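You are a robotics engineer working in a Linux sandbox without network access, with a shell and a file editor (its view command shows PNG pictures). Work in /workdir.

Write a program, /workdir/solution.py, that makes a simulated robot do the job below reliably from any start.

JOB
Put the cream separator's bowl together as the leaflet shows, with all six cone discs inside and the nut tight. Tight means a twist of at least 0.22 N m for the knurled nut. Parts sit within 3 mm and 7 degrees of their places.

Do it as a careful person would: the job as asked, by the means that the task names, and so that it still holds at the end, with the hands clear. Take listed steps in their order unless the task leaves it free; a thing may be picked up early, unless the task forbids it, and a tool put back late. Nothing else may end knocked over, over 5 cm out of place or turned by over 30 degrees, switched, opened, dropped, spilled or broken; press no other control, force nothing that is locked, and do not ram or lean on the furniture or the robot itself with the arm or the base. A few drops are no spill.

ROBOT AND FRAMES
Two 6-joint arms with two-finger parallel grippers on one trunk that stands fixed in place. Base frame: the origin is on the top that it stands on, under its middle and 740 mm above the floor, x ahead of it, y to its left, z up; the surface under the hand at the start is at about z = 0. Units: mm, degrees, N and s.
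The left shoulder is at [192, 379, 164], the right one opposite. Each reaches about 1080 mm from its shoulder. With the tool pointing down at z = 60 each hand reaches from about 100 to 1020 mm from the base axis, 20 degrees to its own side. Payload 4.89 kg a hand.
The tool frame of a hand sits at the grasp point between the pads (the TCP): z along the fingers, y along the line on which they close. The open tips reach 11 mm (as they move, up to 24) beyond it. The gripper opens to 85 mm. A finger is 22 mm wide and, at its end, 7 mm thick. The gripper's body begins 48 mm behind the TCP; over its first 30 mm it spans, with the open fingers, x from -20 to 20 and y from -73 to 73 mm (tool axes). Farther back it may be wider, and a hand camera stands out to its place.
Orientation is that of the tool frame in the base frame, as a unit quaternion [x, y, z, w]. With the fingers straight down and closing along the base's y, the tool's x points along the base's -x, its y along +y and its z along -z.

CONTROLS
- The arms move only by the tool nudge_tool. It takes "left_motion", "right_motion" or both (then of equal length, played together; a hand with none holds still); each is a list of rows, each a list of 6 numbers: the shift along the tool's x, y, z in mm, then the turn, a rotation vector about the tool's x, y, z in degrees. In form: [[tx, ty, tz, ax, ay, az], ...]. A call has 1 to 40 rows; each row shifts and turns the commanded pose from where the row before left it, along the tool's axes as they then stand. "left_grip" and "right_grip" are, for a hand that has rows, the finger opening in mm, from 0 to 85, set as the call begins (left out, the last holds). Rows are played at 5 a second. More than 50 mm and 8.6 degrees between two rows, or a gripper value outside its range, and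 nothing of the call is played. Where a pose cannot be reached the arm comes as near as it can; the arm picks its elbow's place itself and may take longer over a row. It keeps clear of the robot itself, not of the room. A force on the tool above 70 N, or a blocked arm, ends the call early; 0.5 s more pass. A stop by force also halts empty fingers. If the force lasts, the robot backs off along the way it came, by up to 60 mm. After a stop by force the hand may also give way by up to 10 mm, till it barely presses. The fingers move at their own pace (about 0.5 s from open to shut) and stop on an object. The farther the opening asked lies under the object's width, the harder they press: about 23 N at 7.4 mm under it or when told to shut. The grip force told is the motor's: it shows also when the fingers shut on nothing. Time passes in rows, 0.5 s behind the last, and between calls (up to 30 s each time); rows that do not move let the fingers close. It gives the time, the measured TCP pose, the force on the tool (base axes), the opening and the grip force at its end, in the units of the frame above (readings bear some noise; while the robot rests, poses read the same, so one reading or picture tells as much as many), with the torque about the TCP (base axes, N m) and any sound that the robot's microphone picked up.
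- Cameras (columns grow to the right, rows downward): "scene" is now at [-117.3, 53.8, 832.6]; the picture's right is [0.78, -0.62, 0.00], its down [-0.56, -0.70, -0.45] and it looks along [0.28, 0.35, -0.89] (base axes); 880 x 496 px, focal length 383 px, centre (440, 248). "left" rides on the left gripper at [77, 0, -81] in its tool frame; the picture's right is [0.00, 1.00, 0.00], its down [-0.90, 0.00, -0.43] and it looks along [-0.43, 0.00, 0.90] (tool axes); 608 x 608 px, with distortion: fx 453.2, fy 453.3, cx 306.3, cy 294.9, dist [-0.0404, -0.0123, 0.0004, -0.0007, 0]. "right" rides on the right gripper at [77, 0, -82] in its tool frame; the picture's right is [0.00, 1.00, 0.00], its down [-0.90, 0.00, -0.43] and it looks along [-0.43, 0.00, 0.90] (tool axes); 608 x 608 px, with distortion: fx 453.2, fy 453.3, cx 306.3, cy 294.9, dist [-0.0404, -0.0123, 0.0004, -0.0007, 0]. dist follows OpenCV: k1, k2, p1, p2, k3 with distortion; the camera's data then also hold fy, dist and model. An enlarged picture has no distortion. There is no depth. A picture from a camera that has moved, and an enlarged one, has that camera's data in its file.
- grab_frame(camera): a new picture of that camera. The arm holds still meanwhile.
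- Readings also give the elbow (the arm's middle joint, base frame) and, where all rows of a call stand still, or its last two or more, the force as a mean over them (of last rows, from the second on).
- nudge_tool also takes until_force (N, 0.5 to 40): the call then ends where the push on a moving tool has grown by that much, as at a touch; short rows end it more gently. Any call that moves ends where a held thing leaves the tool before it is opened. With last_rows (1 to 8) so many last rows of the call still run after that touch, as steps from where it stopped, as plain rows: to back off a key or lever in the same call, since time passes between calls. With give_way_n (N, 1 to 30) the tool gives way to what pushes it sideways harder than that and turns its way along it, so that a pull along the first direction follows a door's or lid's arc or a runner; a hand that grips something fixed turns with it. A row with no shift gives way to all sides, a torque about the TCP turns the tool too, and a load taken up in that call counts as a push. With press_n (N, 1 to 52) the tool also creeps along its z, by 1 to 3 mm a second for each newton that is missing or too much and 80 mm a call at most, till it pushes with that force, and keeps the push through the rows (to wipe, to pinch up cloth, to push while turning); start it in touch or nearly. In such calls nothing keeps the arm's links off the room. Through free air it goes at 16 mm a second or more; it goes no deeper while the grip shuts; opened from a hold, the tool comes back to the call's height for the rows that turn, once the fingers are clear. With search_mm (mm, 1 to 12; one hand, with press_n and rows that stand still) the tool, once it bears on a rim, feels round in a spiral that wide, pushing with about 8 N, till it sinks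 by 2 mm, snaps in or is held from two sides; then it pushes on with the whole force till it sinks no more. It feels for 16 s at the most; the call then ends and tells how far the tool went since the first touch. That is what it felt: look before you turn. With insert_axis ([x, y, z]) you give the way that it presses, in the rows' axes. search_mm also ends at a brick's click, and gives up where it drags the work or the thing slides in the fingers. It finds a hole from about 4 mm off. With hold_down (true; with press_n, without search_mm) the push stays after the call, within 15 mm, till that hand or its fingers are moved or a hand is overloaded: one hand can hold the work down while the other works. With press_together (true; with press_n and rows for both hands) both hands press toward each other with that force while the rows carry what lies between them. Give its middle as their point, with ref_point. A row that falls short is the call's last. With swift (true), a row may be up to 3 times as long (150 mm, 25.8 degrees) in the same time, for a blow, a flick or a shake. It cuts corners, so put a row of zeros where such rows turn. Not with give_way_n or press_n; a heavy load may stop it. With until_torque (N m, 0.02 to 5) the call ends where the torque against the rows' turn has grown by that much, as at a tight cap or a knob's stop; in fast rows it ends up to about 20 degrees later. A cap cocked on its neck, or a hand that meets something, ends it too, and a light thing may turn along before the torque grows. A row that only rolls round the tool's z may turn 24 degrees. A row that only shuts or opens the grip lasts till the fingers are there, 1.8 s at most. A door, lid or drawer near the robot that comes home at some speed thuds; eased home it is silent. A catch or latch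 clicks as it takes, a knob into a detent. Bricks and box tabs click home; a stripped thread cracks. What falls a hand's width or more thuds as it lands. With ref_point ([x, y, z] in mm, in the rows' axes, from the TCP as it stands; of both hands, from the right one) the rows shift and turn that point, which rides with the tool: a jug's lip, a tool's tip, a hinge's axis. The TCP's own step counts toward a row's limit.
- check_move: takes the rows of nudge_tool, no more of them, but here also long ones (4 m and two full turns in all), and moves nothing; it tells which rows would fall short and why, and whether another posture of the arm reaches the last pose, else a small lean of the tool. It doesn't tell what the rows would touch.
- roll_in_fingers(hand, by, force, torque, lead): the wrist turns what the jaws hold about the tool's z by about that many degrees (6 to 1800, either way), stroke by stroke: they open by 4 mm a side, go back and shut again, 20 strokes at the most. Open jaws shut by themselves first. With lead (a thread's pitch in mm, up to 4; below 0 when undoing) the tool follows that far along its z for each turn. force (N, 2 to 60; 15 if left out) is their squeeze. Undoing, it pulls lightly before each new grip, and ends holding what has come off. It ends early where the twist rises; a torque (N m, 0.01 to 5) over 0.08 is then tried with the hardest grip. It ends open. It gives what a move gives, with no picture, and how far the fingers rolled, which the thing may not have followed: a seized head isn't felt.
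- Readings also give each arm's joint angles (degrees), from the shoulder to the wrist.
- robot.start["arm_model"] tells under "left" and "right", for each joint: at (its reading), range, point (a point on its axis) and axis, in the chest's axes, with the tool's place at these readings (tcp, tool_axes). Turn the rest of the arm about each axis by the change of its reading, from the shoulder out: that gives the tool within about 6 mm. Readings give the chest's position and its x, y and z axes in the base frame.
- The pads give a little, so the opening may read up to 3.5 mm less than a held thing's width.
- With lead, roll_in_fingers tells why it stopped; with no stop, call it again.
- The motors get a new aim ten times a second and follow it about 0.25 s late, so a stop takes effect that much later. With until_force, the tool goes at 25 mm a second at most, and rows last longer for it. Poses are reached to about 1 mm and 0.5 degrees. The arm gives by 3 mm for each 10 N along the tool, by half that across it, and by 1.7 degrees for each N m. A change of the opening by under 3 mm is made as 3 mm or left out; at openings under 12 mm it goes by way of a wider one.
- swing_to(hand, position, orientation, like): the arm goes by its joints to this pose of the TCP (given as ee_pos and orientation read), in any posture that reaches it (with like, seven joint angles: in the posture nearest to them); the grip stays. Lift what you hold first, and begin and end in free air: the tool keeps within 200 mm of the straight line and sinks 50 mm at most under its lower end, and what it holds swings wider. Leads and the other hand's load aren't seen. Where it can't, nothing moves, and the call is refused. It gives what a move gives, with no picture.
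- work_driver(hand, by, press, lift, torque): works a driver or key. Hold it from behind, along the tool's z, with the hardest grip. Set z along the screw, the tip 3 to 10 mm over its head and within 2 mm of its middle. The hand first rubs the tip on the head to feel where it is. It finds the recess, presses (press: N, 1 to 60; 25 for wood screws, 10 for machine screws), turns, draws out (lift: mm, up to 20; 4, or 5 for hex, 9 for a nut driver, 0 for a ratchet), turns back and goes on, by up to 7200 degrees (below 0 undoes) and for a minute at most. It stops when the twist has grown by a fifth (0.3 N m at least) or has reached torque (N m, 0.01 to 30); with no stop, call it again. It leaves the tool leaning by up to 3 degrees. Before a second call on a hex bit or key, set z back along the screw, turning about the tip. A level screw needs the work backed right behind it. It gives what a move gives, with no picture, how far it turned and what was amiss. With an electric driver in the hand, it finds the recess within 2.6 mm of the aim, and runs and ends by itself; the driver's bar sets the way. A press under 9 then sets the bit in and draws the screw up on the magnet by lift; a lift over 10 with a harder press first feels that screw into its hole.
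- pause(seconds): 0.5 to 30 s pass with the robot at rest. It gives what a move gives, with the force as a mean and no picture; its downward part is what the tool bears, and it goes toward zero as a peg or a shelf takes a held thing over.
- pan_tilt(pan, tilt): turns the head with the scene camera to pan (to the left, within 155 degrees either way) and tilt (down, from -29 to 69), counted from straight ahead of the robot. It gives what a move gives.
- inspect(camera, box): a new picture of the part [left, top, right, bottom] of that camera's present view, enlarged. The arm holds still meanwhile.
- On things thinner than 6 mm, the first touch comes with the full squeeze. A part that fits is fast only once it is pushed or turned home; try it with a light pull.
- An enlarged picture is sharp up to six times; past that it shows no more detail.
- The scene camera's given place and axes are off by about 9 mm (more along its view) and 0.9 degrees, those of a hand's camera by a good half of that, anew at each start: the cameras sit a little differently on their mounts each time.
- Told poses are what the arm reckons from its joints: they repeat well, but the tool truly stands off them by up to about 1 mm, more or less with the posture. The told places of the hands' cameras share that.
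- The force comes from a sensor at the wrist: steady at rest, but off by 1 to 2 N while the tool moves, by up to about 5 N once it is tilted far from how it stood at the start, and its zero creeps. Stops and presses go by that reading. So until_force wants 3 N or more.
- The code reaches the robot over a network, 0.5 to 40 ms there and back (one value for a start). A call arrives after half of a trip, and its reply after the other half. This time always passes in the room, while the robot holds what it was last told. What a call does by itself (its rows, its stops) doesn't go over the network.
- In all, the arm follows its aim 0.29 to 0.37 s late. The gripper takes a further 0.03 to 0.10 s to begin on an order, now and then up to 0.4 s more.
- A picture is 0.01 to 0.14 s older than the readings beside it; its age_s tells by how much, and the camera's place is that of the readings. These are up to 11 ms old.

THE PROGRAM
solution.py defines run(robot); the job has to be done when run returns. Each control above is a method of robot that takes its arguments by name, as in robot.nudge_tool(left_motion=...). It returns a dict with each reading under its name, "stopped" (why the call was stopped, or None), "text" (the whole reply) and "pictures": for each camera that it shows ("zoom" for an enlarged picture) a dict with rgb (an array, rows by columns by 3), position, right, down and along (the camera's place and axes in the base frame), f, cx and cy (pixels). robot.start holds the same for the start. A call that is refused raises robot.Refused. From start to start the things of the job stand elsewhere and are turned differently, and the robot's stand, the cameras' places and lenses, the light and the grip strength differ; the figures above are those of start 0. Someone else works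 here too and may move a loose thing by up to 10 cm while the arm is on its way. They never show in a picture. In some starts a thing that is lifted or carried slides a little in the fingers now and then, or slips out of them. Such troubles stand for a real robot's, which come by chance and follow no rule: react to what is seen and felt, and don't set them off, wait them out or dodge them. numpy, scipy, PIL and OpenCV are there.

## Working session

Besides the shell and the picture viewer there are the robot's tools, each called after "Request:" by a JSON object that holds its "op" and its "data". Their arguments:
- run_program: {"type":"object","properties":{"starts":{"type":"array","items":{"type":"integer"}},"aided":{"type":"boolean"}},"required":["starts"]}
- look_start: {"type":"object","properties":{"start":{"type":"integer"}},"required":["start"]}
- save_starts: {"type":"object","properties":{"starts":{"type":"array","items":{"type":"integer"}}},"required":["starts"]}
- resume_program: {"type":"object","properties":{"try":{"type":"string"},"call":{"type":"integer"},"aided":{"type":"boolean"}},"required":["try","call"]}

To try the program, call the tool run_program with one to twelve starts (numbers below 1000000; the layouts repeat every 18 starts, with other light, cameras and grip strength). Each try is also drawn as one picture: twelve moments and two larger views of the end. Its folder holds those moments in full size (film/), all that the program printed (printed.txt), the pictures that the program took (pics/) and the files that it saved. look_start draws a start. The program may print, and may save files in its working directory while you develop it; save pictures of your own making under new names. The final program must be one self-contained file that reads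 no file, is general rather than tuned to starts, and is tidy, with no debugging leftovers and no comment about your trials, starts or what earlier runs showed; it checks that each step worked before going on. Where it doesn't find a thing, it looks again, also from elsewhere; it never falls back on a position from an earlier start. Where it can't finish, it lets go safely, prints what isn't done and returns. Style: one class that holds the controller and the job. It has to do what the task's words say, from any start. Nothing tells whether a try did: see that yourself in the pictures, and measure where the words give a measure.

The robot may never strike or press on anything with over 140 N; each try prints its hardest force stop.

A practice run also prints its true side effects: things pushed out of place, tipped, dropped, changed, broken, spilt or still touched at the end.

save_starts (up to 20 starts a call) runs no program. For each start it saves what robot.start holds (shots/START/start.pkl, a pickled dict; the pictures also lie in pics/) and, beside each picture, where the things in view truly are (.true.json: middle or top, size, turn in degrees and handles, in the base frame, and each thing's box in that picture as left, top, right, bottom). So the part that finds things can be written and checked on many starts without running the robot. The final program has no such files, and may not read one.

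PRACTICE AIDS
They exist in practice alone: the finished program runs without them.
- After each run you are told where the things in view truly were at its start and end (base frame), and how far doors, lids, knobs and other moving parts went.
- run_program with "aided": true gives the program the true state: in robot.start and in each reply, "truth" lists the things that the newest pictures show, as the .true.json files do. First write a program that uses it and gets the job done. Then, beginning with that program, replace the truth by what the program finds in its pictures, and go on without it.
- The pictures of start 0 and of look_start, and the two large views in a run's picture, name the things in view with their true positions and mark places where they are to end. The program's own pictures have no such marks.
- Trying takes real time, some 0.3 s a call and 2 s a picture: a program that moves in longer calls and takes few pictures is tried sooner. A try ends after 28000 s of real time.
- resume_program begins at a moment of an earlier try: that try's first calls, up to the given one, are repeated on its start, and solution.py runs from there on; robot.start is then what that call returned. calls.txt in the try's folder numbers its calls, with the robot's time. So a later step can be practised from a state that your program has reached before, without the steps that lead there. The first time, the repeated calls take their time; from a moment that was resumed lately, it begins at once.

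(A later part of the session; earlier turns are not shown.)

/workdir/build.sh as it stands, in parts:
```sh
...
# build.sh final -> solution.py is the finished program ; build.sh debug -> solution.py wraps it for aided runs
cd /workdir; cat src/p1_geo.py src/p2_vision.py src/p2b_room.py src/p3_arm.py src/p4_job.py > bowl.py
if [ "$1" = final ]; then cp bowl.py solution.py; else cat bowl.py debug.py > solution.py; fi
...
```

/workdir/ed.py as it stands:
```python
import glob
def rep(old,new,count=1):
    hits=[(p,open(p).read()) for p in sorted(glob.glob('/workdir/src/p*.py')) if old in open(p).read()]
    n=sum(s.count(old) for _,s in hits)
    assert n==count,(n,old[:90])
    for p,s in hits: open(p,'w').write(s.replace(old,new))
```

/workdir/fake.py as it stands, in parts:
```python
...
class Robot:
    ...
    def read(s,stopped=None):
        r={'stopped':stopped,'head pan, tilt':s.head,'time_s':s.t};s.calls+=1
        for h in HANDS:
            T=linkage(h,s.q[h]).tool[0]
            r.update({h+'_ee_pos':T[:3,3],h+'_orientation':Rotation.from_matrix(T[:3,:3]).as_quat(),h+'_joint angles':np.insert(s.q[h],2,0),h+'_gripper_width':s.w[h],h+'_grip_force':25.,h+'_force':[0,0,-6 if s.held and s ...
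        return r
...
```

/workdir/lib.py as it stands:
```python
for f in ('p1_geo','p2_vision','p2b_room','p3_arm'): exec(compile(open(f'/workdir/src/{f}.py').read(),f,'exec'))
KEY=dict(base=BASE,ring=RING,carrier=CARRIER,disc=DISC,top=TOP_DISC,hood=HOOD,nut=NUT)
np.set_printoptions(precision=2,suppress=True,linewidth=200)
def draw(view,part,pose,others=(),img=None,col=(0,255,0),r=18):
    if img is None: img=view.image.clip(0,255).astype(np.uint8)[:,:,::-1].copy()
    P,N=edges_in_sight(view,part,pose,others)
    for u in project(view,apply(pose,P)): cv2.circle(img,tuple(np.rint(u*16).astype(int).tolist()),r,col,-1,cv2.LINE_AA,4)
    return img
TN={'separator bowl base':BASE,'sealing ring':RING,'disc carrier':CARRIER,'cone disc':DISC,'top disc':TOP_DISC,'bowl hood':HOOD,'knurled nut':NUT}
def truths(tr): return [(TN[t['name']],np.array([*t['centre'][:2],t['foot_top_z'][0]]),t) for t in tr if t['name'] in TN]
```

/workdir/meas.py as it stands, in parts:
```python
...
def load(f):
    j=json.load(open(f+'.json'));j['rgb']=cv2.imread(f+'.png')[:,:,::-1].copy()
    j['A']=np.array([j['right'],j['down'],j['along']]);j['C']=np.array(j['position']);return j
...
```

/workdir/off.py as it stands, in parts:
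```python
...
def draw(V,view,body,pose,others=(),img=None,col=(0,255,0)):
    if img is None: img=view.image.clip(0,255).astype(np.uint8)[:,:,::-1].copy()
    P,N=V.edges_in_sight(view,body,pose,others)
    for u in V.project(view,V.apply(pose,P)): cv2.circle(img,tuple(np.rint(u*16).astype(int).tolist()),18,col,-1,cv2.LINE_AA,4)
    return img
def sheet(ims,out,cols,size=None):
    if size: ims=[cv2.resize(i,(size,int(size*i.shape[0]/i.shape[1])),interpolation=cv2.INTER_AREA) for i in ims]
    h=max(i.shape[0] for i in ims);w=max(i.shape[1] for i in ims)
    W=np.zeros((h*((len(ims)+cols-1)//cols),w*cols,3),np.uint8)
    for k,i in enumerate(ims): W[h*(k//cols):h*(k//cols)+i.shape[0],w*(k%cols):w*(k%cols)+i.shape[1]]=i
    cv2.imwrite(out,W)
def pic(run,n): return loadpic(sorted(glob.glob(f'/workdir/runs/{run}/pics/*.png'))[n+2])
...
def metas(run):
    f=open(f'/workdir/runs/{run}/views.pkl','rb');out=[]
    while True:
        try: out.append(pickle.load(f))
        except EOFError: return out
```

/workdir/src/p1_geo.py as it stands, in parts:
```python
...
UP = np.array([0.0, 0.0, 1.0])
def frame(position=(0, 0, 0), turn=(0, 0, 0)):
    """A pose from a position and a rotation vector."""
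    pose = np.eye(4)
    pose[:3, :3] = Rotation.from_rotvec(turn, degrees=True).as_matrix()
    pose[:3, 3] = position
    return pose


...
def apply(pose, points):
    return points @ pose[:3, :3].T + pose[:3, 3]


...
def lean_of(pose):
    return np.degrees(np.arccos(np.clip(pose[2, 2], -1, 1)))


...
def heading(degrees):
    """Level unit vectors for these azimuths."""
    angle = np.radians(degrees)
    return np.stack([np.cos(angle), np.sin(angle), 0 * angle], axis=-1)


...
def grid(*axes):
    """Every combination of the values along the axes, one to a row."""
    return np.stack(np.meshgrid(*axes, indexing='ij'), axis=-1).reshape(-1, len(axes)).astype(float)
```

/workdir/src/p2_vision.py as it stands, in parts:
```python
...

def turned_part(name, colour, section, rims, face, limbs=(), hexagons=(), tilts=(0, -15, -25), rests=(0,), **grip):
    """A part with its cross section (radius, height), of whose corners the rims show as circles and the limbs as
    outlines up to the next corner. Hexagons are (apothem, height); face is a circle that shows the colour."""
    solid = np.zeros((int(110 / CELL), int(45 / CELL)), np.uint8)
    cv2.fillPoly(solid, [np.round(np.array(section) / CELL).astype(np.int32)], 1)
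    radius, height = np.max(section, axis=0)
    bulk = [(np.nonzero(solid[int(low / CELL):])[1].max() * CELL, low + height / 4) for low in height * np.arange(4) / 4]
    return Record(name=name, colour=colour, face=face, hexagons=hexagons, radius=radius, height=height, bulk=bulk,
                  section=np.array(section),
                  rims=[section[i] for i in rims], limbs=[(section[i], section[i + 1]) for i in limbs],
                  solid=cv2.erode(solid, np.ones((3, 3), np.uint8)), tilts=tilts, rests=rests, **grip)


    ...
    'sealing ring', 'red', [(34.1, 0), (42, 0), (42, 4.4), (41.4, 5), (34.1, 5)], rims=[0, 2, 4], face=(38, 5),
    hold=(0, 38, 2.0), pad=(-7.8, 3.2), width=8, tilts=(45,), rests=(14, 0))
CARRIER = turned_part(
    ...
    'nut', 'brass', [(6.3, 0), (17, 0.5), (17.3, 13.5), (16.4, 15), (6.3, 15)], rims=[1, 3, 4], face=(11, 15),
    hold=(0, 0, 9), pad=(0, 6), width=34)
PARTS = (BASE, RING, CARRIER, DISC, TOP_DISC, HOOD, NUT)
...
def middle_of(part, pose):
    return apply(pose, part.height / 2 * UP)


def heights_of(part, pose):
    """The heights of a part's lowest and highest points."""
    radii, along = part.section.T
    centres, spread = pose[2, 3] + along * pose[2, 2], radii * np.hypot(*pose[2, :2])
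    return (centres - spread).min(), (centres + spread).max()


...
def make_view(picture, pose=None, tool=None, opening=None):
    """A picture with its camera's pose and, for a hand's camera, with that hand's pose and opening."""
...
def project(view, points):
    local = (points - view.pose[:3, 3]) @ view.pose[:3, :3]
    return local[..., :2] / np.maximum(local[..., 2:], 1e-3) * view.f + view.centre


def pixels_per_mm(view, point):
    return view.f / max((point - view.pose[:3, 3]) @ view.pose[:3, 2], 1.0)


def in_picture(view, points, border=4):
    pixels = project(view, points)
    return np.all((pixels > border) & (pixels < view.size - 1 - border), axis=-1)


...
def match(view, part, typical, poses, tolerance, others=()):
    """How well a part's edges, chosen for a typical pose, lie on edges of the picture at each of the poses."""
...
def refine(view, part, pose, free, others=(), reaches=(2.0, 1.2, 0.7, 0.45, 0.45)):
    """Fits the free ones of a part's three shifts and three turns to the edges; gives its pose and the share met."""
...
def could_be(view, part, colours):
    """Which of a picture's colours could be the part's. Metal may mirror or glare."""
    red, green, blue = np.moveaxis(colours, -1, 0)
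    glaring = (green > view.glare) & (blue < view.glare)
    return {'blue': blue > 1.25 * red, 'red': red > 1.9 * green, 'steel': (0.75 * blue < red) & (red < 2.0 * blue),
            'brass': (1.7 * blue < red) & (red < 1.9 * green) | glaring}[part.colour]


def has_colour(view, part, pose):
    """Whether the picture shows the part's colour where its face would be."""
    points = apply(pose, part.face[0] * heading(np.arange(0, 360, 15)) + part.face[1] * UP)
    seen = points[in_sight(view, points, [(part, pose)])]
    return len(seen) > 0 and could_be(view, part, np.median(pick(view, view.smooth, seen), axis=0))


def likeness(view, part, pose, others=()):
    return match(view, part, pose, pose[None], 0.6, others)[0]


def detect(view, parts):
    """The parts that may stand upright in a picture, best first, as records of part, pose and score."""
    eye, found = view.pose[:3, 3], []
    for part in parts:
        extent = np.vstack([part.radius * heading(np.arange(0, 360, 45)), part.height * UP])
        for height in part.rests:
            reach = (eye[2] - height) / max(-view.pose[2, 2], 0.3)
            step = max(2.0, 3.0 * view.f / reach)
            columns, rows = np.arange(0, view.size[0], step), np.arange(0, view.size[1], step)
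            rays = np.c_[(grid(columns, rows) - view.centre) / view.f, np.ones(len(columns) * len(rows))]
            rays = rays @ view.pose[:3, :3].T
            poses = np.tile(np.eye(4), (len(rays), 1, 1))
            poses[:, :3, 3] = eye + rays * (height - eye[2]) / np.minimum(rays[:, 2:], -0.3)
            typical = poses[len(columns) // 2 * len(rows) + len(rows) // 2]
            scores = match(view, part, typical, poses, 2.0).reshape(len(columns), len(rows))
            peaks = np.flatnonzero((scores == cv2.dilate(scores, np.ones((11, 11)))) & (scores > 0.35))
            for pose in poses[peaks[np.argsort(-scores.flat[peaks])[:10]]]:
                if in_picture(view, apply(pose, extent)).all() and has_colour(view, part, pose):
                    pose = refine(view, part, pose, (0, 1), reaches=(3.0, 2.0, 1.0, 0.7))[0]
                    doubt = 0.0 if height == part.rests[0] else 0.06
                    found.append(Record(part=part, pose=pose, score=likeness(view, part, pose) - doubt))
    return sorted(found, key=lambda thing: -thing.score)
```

View /workdir/pics/l.png

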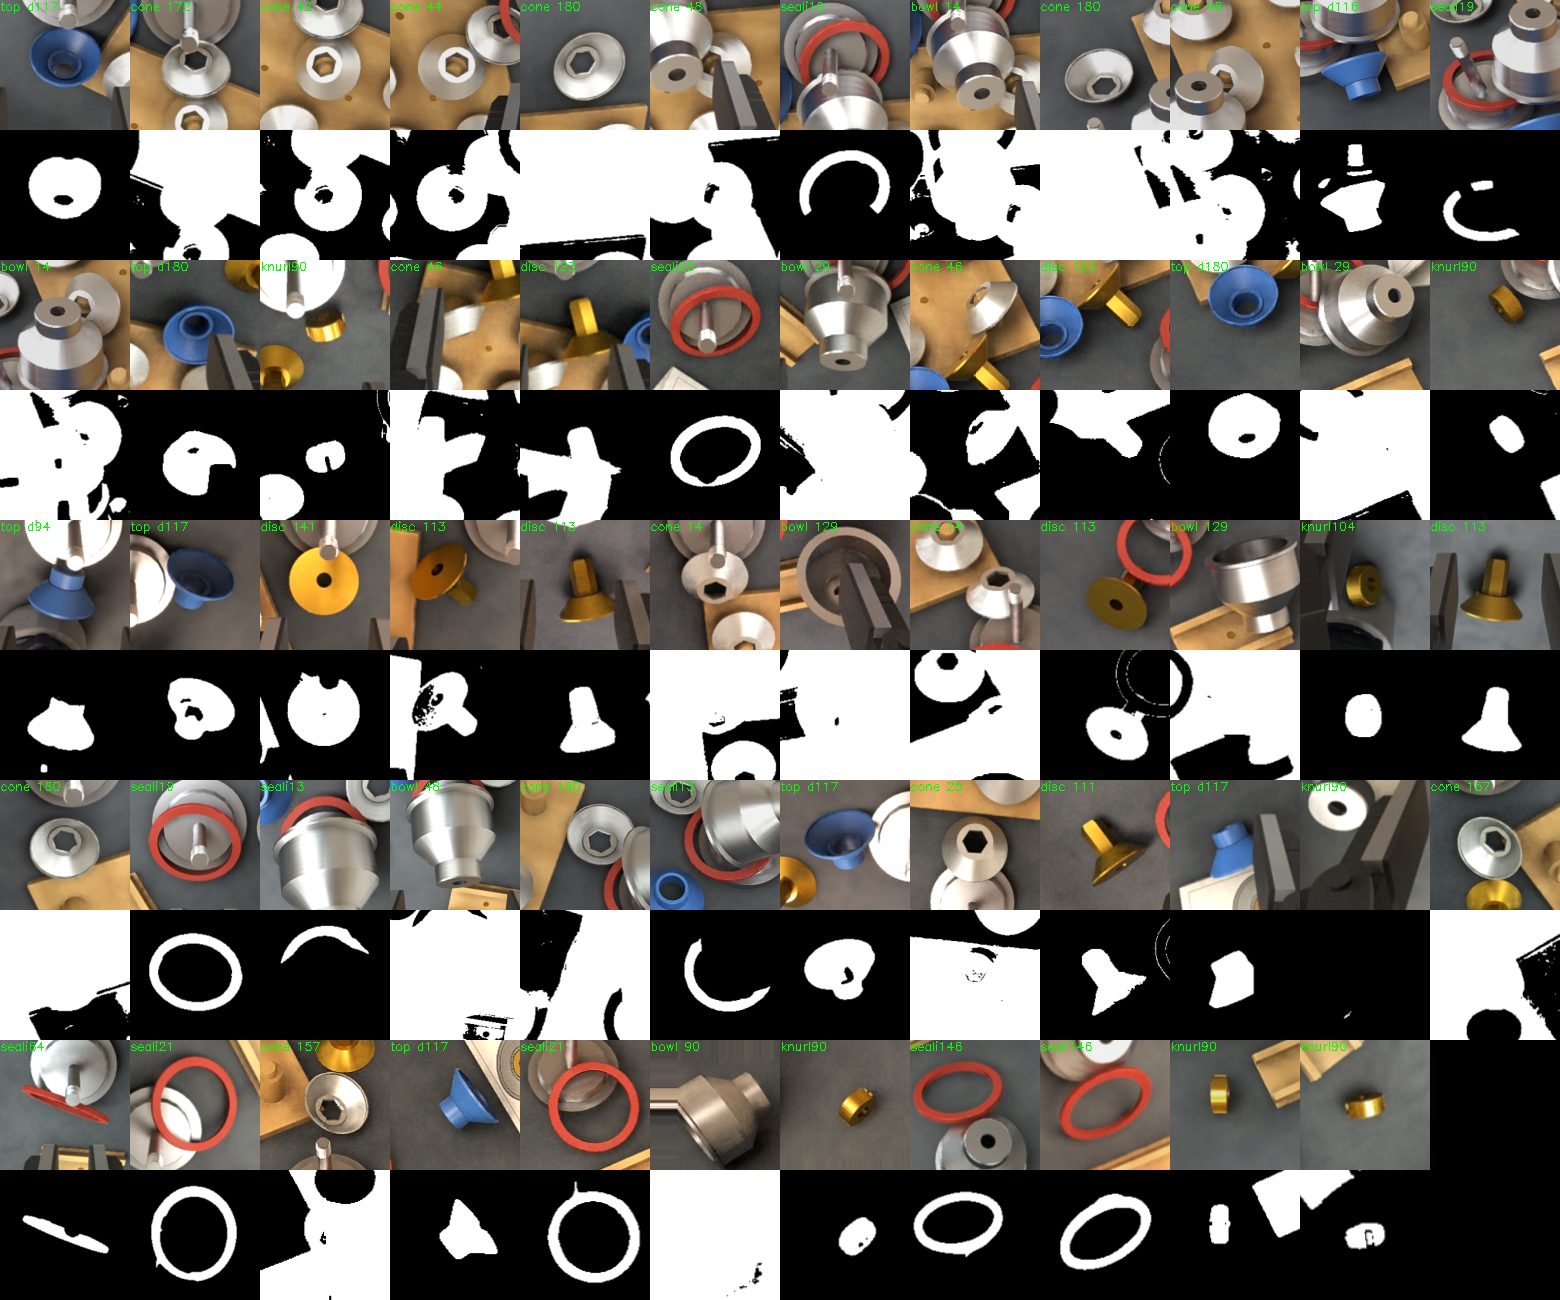

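```bash
cd /workdir; python3 - <<'E'
from ed import rep
s=open('src/p2_vision.py').read()
i=s.index('def detect(view, parts):')
s=s[:i]+'''def points_under(view, pixels, heights):
    """The points at these heights that show at these pixels."""
    eye, rays = view.pose[:3, 3], np.c_[(pixels - view.centre) / view.f, np.ones(len(pixels))] @ view.pose[:3, :3].T
    return eye + rays * ((heights - eye[2]) / np.minimum(rays[:, 2], -0.3))[:, None]


def poses_at(places, stance=np.eye(4)):
    poses = np.tile(stance, (len(places), 1, 1))
    poses[:, :3, 3] += places
    return poses


def peaks_of(values, reach, least):
    """The flat indices of a table's local maxima, highest first."""
    peaks = np.flatnonzero((values == cv2.dilate(values, np.ones((reach, reach)))) & (values > least))
    return peaks[np.argsort(-values.flat[peaks])]


def detect(view, parts):
    """The parts that may stand upright in a picture, best first, as records of part, pose and score."""
    found = []
    for part in parts:
        extent = np.vstack([part.radius * heading(np.arange(0, 360, 45)), part.height * UP])
        for height in part.rests:
            step = max(2.0, 3.0 * pixels_per_mm(view, points_under(view, view.centre[None], height)[0]))
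            columns, rows = np.arange(0, view.size[0], step), np.arange(0, view.size[1], step)
            poses = poses_at(points_under(view, grid(columns, rows), height))
            typical = poses[len(columns) // 2 * len(rows) + len(rows) // 2]
            scores = match(view, part, typical, poses, 2.0).reshape(len(columns), len(rows))
            for pose in poses[peaks_of(scores, 11, 0.35)[:10]]:
                if in_picture(view, apply(pose, extent)).all() and has_colour(view, part, pose):
                    pose = refine(view, part, pose, (0, 1), reaches=(3.0, 2.0, 1.0, 0.7))[0]
                    doubt = 0.0 if height == part.rests[0] else 0.06
                    found.append(Record(part=part, pose=pose, score=likeness(view, part, pose) - doubt))
    return sorted(found, key=lambda thing: -thing.score)


def colour_mask(view, part):
    return could_be(view, part, view.smooth) & ((part.colour != 'steel') | (view.smooth[..., 1] > 120))


def patches_of(view, part):
    """The places over the bench where a picture shows patches of about a part's colour and size, clearest first."""
    size = 0.75 * part.radius * pixels_per_mm(view, points_under(view, view.centre[None], 20)[0]) / 4
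    mask = cv2.resize(colour_mask(view, part).astype(np.float32), None, fx=0.25, fy=0.25, interpolation=cv2.INTER_AREA)
    contrast = cv2.GaussianBlur(mask, (0, 0), size) - cv2.GaussianBlur(mask, (0, 0), 2 * size)
    rows, columns = np.unravel_index(peaks_of(contrast, 5, 0.025), contrast.shape)
    return points_under(view, 4 * np.c_[columns, rows] + 1.5, 20)


def overlap(view, part, pose):
    """How well a part's silhouette agrees with the patch of its colour in a picture, from 0 to 1."""
    turned = heading(np.arange(0, 361, 15))[:, None] * part.section[:, :1] + part.section[:, 1:] * UP
    corners = np.rint(project(view, apply(pose, turned)).clip(-1e4, 1e4)).astype(np.int32)
    silhouette, mask = np.zeros(view.size[::-1], np.uint8), colour_mask(view, part)
    for before, after in zip(corners, corners[1:]):
        for index in range(len(before)):
            cv2.fillConvexPoly(silhouette, np.array([before[index - 1], before[index], after[index], after[index - 1]]), 1)
    around = cv2.dilate(silhouette, np.ones((1 + 2 * int(5 * pixels_per_mm(view, pose[:3, 3])),) * 2, np.uint8))
    return (silhouette & mask).sum() / max((silhouette | around & mask).sum(), 1)


def fit_any_way(view, part, place):
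    """The part as it may lie near a place, any way up, on the bench or on something: a record like detect's."""
    offsets = grid(*[np.linspace(-0.4, 0.4, 9) * part.radius] * 2, (0, 12, 26, 42))
    pixels, trials = project(view, place) + offsets[:, :2] * pixels_per_mm(view, place), []
    for lean in range(0, 91 if part.reversible else 181, 10):
        for azimuth in np.linspace(0, 360, 1 + int(30 * np.sin(np.radians(lean))), endpoint=False):
            stance = frame(turn=lean * heading(azimuth)) @ frame(-part.height / 2 * UP)
            poses = poses_at(points_under(view, pixels, offsets[:, 2] - heights_of(part, stance)[0]), stance)
            scores = match(view, part, poses[len(poses) // 2], poses, 2.0)
            trials.append((scores.max(), poses[scores.argmax()]))
    trials = [pose for _, pose in sorted(trials, key=lambda trial: -trial[0])[:16]]
    poses = [refine(view, part, pose, range(5), reaches=(3.0, 3.0, 2.0, 1.2, 0.7, 0.45))[0] for pose in trials]
    found = [Record(part=part, pose=pose, score=(likeness(view, part, pose) + overlap(view, part, pose)) / 2)
             for pose in poses]
    return max(found, key=lambda thing: thing.score)

'''
open('src/p2_vision.py','w').write(s)
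rep("""def turned_part(name, colour, section, rims, face, limbs=(), hexagons=(), tilts=(0, -15, -25), rests=(0,), **grip):""","""def turned_part(name, colour, section, rims, face, limbs=(), hexagons=(), tilts=(0, -15, -25), rests=(0,),
                reversible=False, **grip):""")
rep("tilts=tilts, rests=rests, **grip)","tilts=tilts, rests=rests, reversible=reversible, **grip)")
rep("tilts=(45,), rests=(14, 0))","tilts=(45,), rests=(14, 0), reversible=True)")
rep("hold=(0, 0, 9), pad=(0, 6), width=34)","hold=(0, 0, 9), pad=(0, 6), width=34, reversible=True)")
E
cat > /tmp/g.py <<'E'
import sys;sys.path.insert(0,'/workdir')
exec(open('/workdir/lib.py').read())
from off import pic,metas,sheet
import glob,os,pickle,collections,time
cases=pickle.load(open('/tmp/cases.pkl','rb'));seen=collections.Counter();ims=[];M={}
for run,n,name,tilt,u,dist,head in cases:
    if name[:4] not in sys.argv[1].split(','): continue
    k=(run,name,tilt//4,head);seen[k]+=1
    if seen[k] not in (1,3,6): continue
    M.setdefault(run,metas(run));m=[m for m in M[run] if m['n']==n][0]
    t=min((t for t in m['truth'] if t['name']==name and t['tilt']==tilt),key=lambda t:0)
    v=make_view(pic(run,n),m['pose'],m['tool'],m['opening']);part=TN[name];t0=time.time()
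    P=patches_of(v,part);d=np.linalg.norm(project(v,P)-u,axis=1)*dist/v.f
    if not len(d) or d.min()>45: print(run[-3:],n,name,tilt,'no patch');continue
    f=fit_any_way(v,part,P[d.argmin()]);lean=lean_of(f.pose);e=middle_of(part,f.pose)-t['centre']
    dl=lean-tilt if not part.reversible else min(lean,180-lean)-min(tilt,180-tilt)
    print(run[-3:],n,name[:6],tilt,'HEAD' if head else f'd{dist:.0f}',f'rank{d.argmin()} off{d.min():.0f} score {f.score:.2f} like {likeness(v,part,f.pose):.2f} dlean {dl:.0f}',e.round(),f'{time.time()-t0:.1f}s')
    r=int(60*v.f/dist);a=cv2.resize(cv2.getRectSubPix(draw(v,part,f.pose,r=20),(2*r,2*r),tuple(map(float,u))),(150,150),interpolation=cv2.INTER_AREA);cv2.putText(a,f'{run[-3:]} {n} {f.score:.2f}',(0,10),0,.4,(0,255,255));ims.append(a)
sheet(ims,'pics/l.png',10)
E
python3 /tmp/g.py seal,knur,top\ ,disc
```

```text
234 19 top di 117 d318 rank0 off7 score 0.88 like 0.85 dlean -3 [1. 4. 5.] 1.5s
234 22 top di 117 d273 rank0 off8 score 0.90 like 0.86 dlean 1 [1. 1. 3.] 1.5s
234 25 top di 117 d288 rank0 off8 score 0.87 like 0.84 dlean -4 [1. 1. 2.] 1.5s
234 34 sealin 19 d289 rank0 off22 score 0.60 like 0.57 dlean 35 [-4.  3. -3.] 1.3s
234 38 top di 116 HEAD rank1 off10 score 0.77 like 0.64 dlean -2 [-26. -14.  26.] 1.6s
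234 38 sealin 19 HEAD rank0 off32 score 0.33 like 0.48 dlean 15 [-55. -21.  32.] 1.1s
235 16 top di 180 d325 rank0 off6 score 0.78 like 0.97 dlean -13 [1. 6. 4.] 1.4s
235 19 top di 180 d309 rank0 off10 score 0.86 like 0.97 dlean -13 [-2.  6.  3.] 1.6s
235 19 knurle 90 d303 rank5 off1 score 0.76 like 0.68 dlean -2 [ 0. -0.  1.] 0.9s
235 21 knurle 90 d205 rank2 off2 score 0.75 like 0.67 dlean -0 [ 1. -0.  1.] 1.2s
235 22 disc c 123 d313 rank1 off25 score 0.56 like 0.48 dlean -7 [14. 11. -0.] 1.8s
235 22 top di 180 d324 rank0 off8 score 0.81 like 0.96 dlean -13 [-2. 16. -8.] 1.5s
235 24 disc c 123 d197 rank0 off24 score 0.67 like 0.57 dlean 41 [-1. 27. -4.] 2.1s
235 25 knurle 90 d274 rank2 off2 score 0.80 like 0.71 dlean -1 [-3. -2.  3.] 1.0s
235 26 sealin 25 d282 rank0 off11 score 0.81 like 0.85 dlean -2 [-1.  1.  0.] 1.2s
235 29 disc c 123 d235 rank1 off43 score 0.76 like 0.72 dlean 17 [ 1. 42.  3.] 1.5s
235 33 disc c 123 HEAD rank2 off41 score 0.64 like 0.54 dlean 51 [32. 26. -3.] 1.5s
235 33 top di 180 HEAD rank0 off30 score 0.85 like 0.94 dlean -14 [29.  3.  1.] 1.3s
235 33 knurle 90 HEAD rank2 off23 score 0.80 like 0.72 dlean -1 [17. -5. 12.] 0.8s
236 19 top di 94 d287 rank1 off13 score 0.71 like 0.56 dlean 6 [-2. -3.  1.] 1.3s
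236 22 top di 117 d273 rank0 off9 score 0.88 like 0.85 dlean 1 [-1.  0.  1.] 1.4s
236 24 top di 117 d284 rank0 off12 score 0.74 like 0.92 dlean 3 [44.  0. 26.] 0.9s
236 25 disc c 141 d296 rank1 off3 score 0.92 like 0.97 dlean -5 [1. 1. 3.] 1.6s
236 27 disc c 141 d243 rank0 off17 score 0.69 like 0.89 dlean -1 [-20.  -9.  -1.] 1.6s
236 28 disc carrier 113 no patch
236 28 top di 117 d250 rank0 off4 score 0.92 like 0.87 dlean 0 [-1. -1.  3.] 1.4s
236 31 disc carrier 113 no patch
236 35 disc carrier 113 no patch
239 25 disc c 113 d332 rank1 off11 score 0.55 like 0.58 dlean 33 [ 1. -6.  3.] 1.7s
239 28 disc c 113 d260 rank1 off13 score 0.52 like 0.45 dlean 9 [-11.  -2.  -4.] 1.7s
239 31 disc c 113 d333 rank7 off11 score 0.63 like 0.85 dlean 7 [-15.  -1.   2.] 1.3s
239 38 disc c 113 HEAD rank2 off19 score 0.78 like 0.75 dlean 3 [ -0. -22.   7.] 1.6s
244 21 knurle 104 d374 rank1 off3 score 0.83 like 0.72 dlean -1 [1. 0. 2.] 0.8s
244 23 knurle 104 d304 rank2 off1 score 0.85 like 0.76 dlean 3 [ 1. -1.  3.] 0.9s
244 24 disc c 113 d337 rank2 off10 score 0.57 like 0.56 dlean 41 [-5. 10. -2.] 1.8s
244 27 disc c 113 d247 rank2 off9 score 0.52 like 0.65 dlean 43 [  8. -11.  33.] 1.8s
244 28 knurle 104 d354 rank3 off2 score 0.86 like 0.84 dlean 4 [19. -1. 23.] 0.8s
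244 30 disc c 113 d259 rank1 off8 score 0.47 like 0.55 dlean 6 [  2.  -6. -12.] 1.8s
244 30 sealin 19 d289 rank0 off5 score 0.93 like 0.97 dlean -1 [ 0. -0.  0.] 1.2s
244 33 sealin 13 d274 rank0 off34 score 0.40 like 0.52 dlean 77 [-9. 47. 37.] 1.2s
244 37 sealin 13 HEAD rank0 off14 score 0.45 like 0.54 dlean 58 [-40.   1.  21.] 1.1s
245 20 top di 117 d268 rank0 off9 score 0.88 like 0.88 dlean -3 [-3. -0. -5.] 1.7s
245 39 disc c 111 d300 rank2 off5 score 0.73 like 0.64 dlean 1 [ 2. -1.  2.] 1.8s
249 18 top di 117 d330 rank0 off6 score 0.68 like 0.60 dlean 3 [-2.  6.  8.] 1.2s
249 21 top di 117 d270 rank0 off2 score 0.76 like 0.60 dlean -0 [-0.  4.  8.] 1.4s
249 21 knurled nut 90 no patch
249 25 top di 117 d353 rank0 off6 score 0.81 like 0.71 dlean -0 [-12.   6.  13.] 1.4s
249 26 knurle 90 d325 rank5 off5 score 0.82 like 0.73 dlean -4 [ 4. -5. -3.] 0.8s
249 35 sealin 64 d261 rank0 off1 score 0.65 like 0.86 dlean 5 [-11. -16. -37.] 1.1s
249 35 knurle 90 d327 rank3 off2 score 0.77 like 0.72 dlean -0 [5. 0. 1.] 0.8s
249 38 sealin 21 d267 rank0 off19 score 0.91 like 0.95 dlean -0 [-1.  1. -2.] 1.2s
249 42 top di 117 HEAD rank1 off12 score 0.84 like 0.74 dlean 2 [ 2. -7. -0.] 1.3s
249 42 sealin 21 HEAD rank0 off7 score 0.94 like 0.96 dlean 1 [  8.  -6. -14.] 1.1s
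249 42 knurle 90 HEAD rank2 off11 score 0.80 like 0.70 dlean -1 [  2. -13.   2.] 0.8s
259 18 sealin 146 HEAD rank0 off18 score 0.90 like 0.91 dlean -0 [ 12.  20. -14.] 1.1s
259 24 sealin 146 d377 rank0 off11 score 0.93 like 0.95 dlean 0 [ 1.  1. -2.] 1.1s
259 29 sealin 146 d336 rank1 off22 score 0.71 like 0.79 dlean 35 [ -4.   1. -13.] 1.2s
259 40 sealing ring 146 no patch
259 43 sealin 146 d268 rank0 off7 score 0.93 like 0.94 dlean -6 [-3. -0. -1.] 1.3s
259 88 knurle 90 HEAD rank2 off17 score 0.78 like 0.69 dlean -5 [ 1. 15. 12.] 0.8s
259 92 knurle 90 d447 rank4 off3 score 0.65 like 0.63 dlean -4 [ 6. -4. 19.] 0.8s
259 98 knurle 90 d393 rank2 off2 score 0.76 like 0.67 dlean -4 [-1.  1.  4.] 0.8s
259 104 knurle 90 HEAD rank4 off17 score 0.78 like 0.70 dlean -4 [ 6. 19. -2.] 0.8s
259 113 knurle 90 d566 rank1 off12 score 0.22 like 0.00 dlean -80 [  5. -14.  -6.] 0.5s
259 131 knurle 90 HEAD rank18 off29 score 0.63 like 0.34 dlean -7 [ 6. 18. -5.] 0.6s
```

View /workdir/pics/l.png

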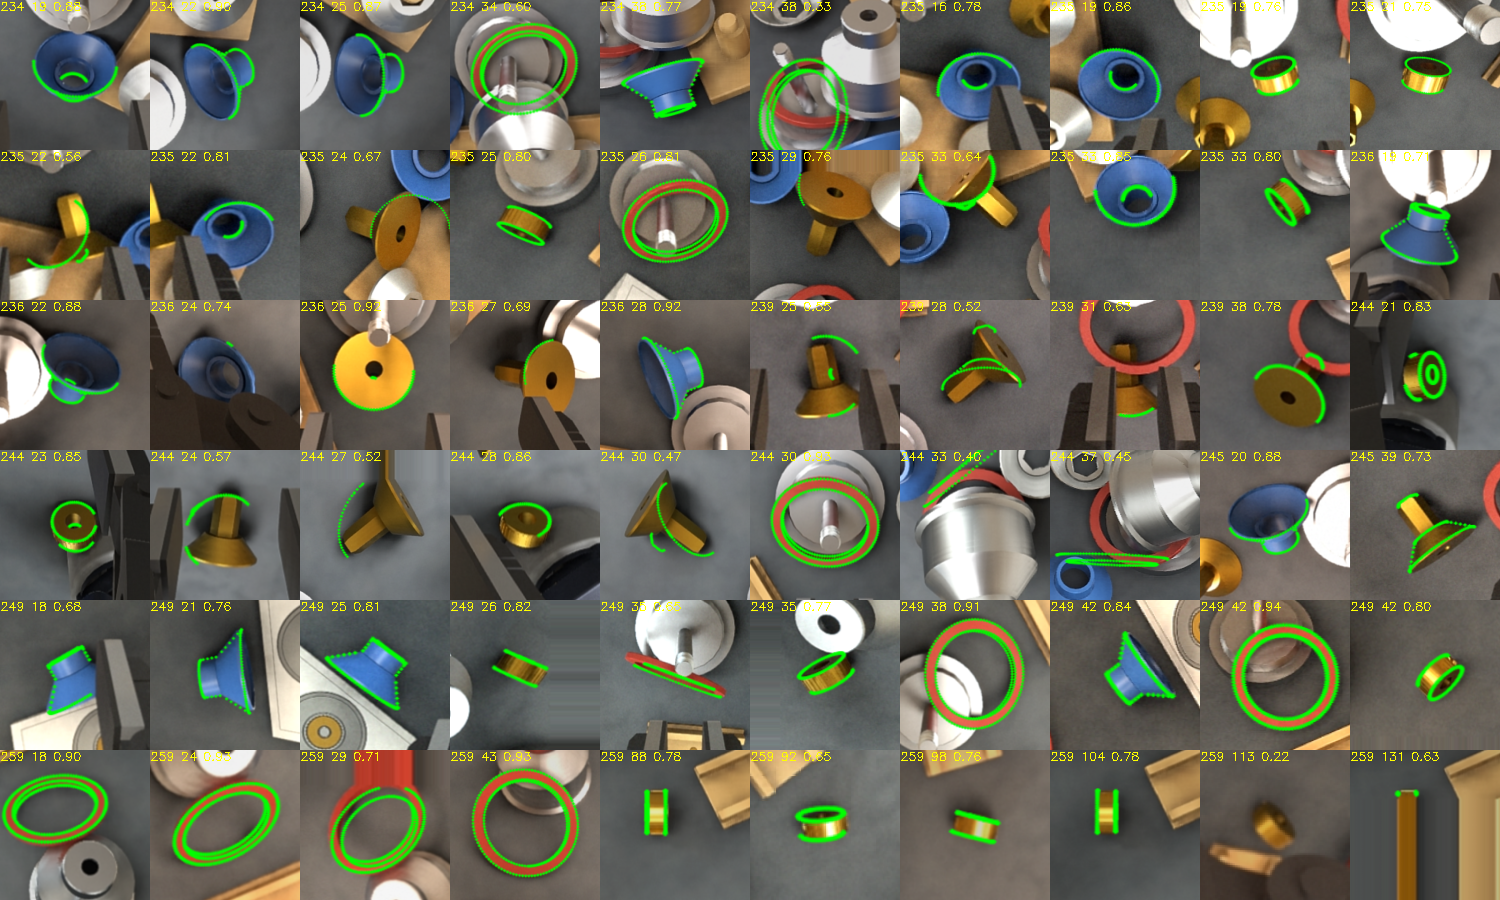

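```bash
cd /workdir; wc -l src/*.py debug.py; cat build.sh
```

```text
   82 src/p1_geo.py
  395 src/p2_vision.py
   69 src/p2b_room.py
  185 src/p3_arm.py
  885 src/p4_job.py
   64 debug.py
 1680 total
#!/bin/bash
# build.sh final -> solution.py is the finished program ; build.sh debug -> solution.py wraps it for aided runs
cd /workdir; cat src/p1_geo.py src/p2_vision.py src/p2b_room.py src/p3_arm.py src/p4_job.py > bowl.py
if [ "$1" = final ]; then cp bowl.py solution.py; else cat bowl.py debug.py > solution.py; fi
python3 -m py_compile solution.py
```

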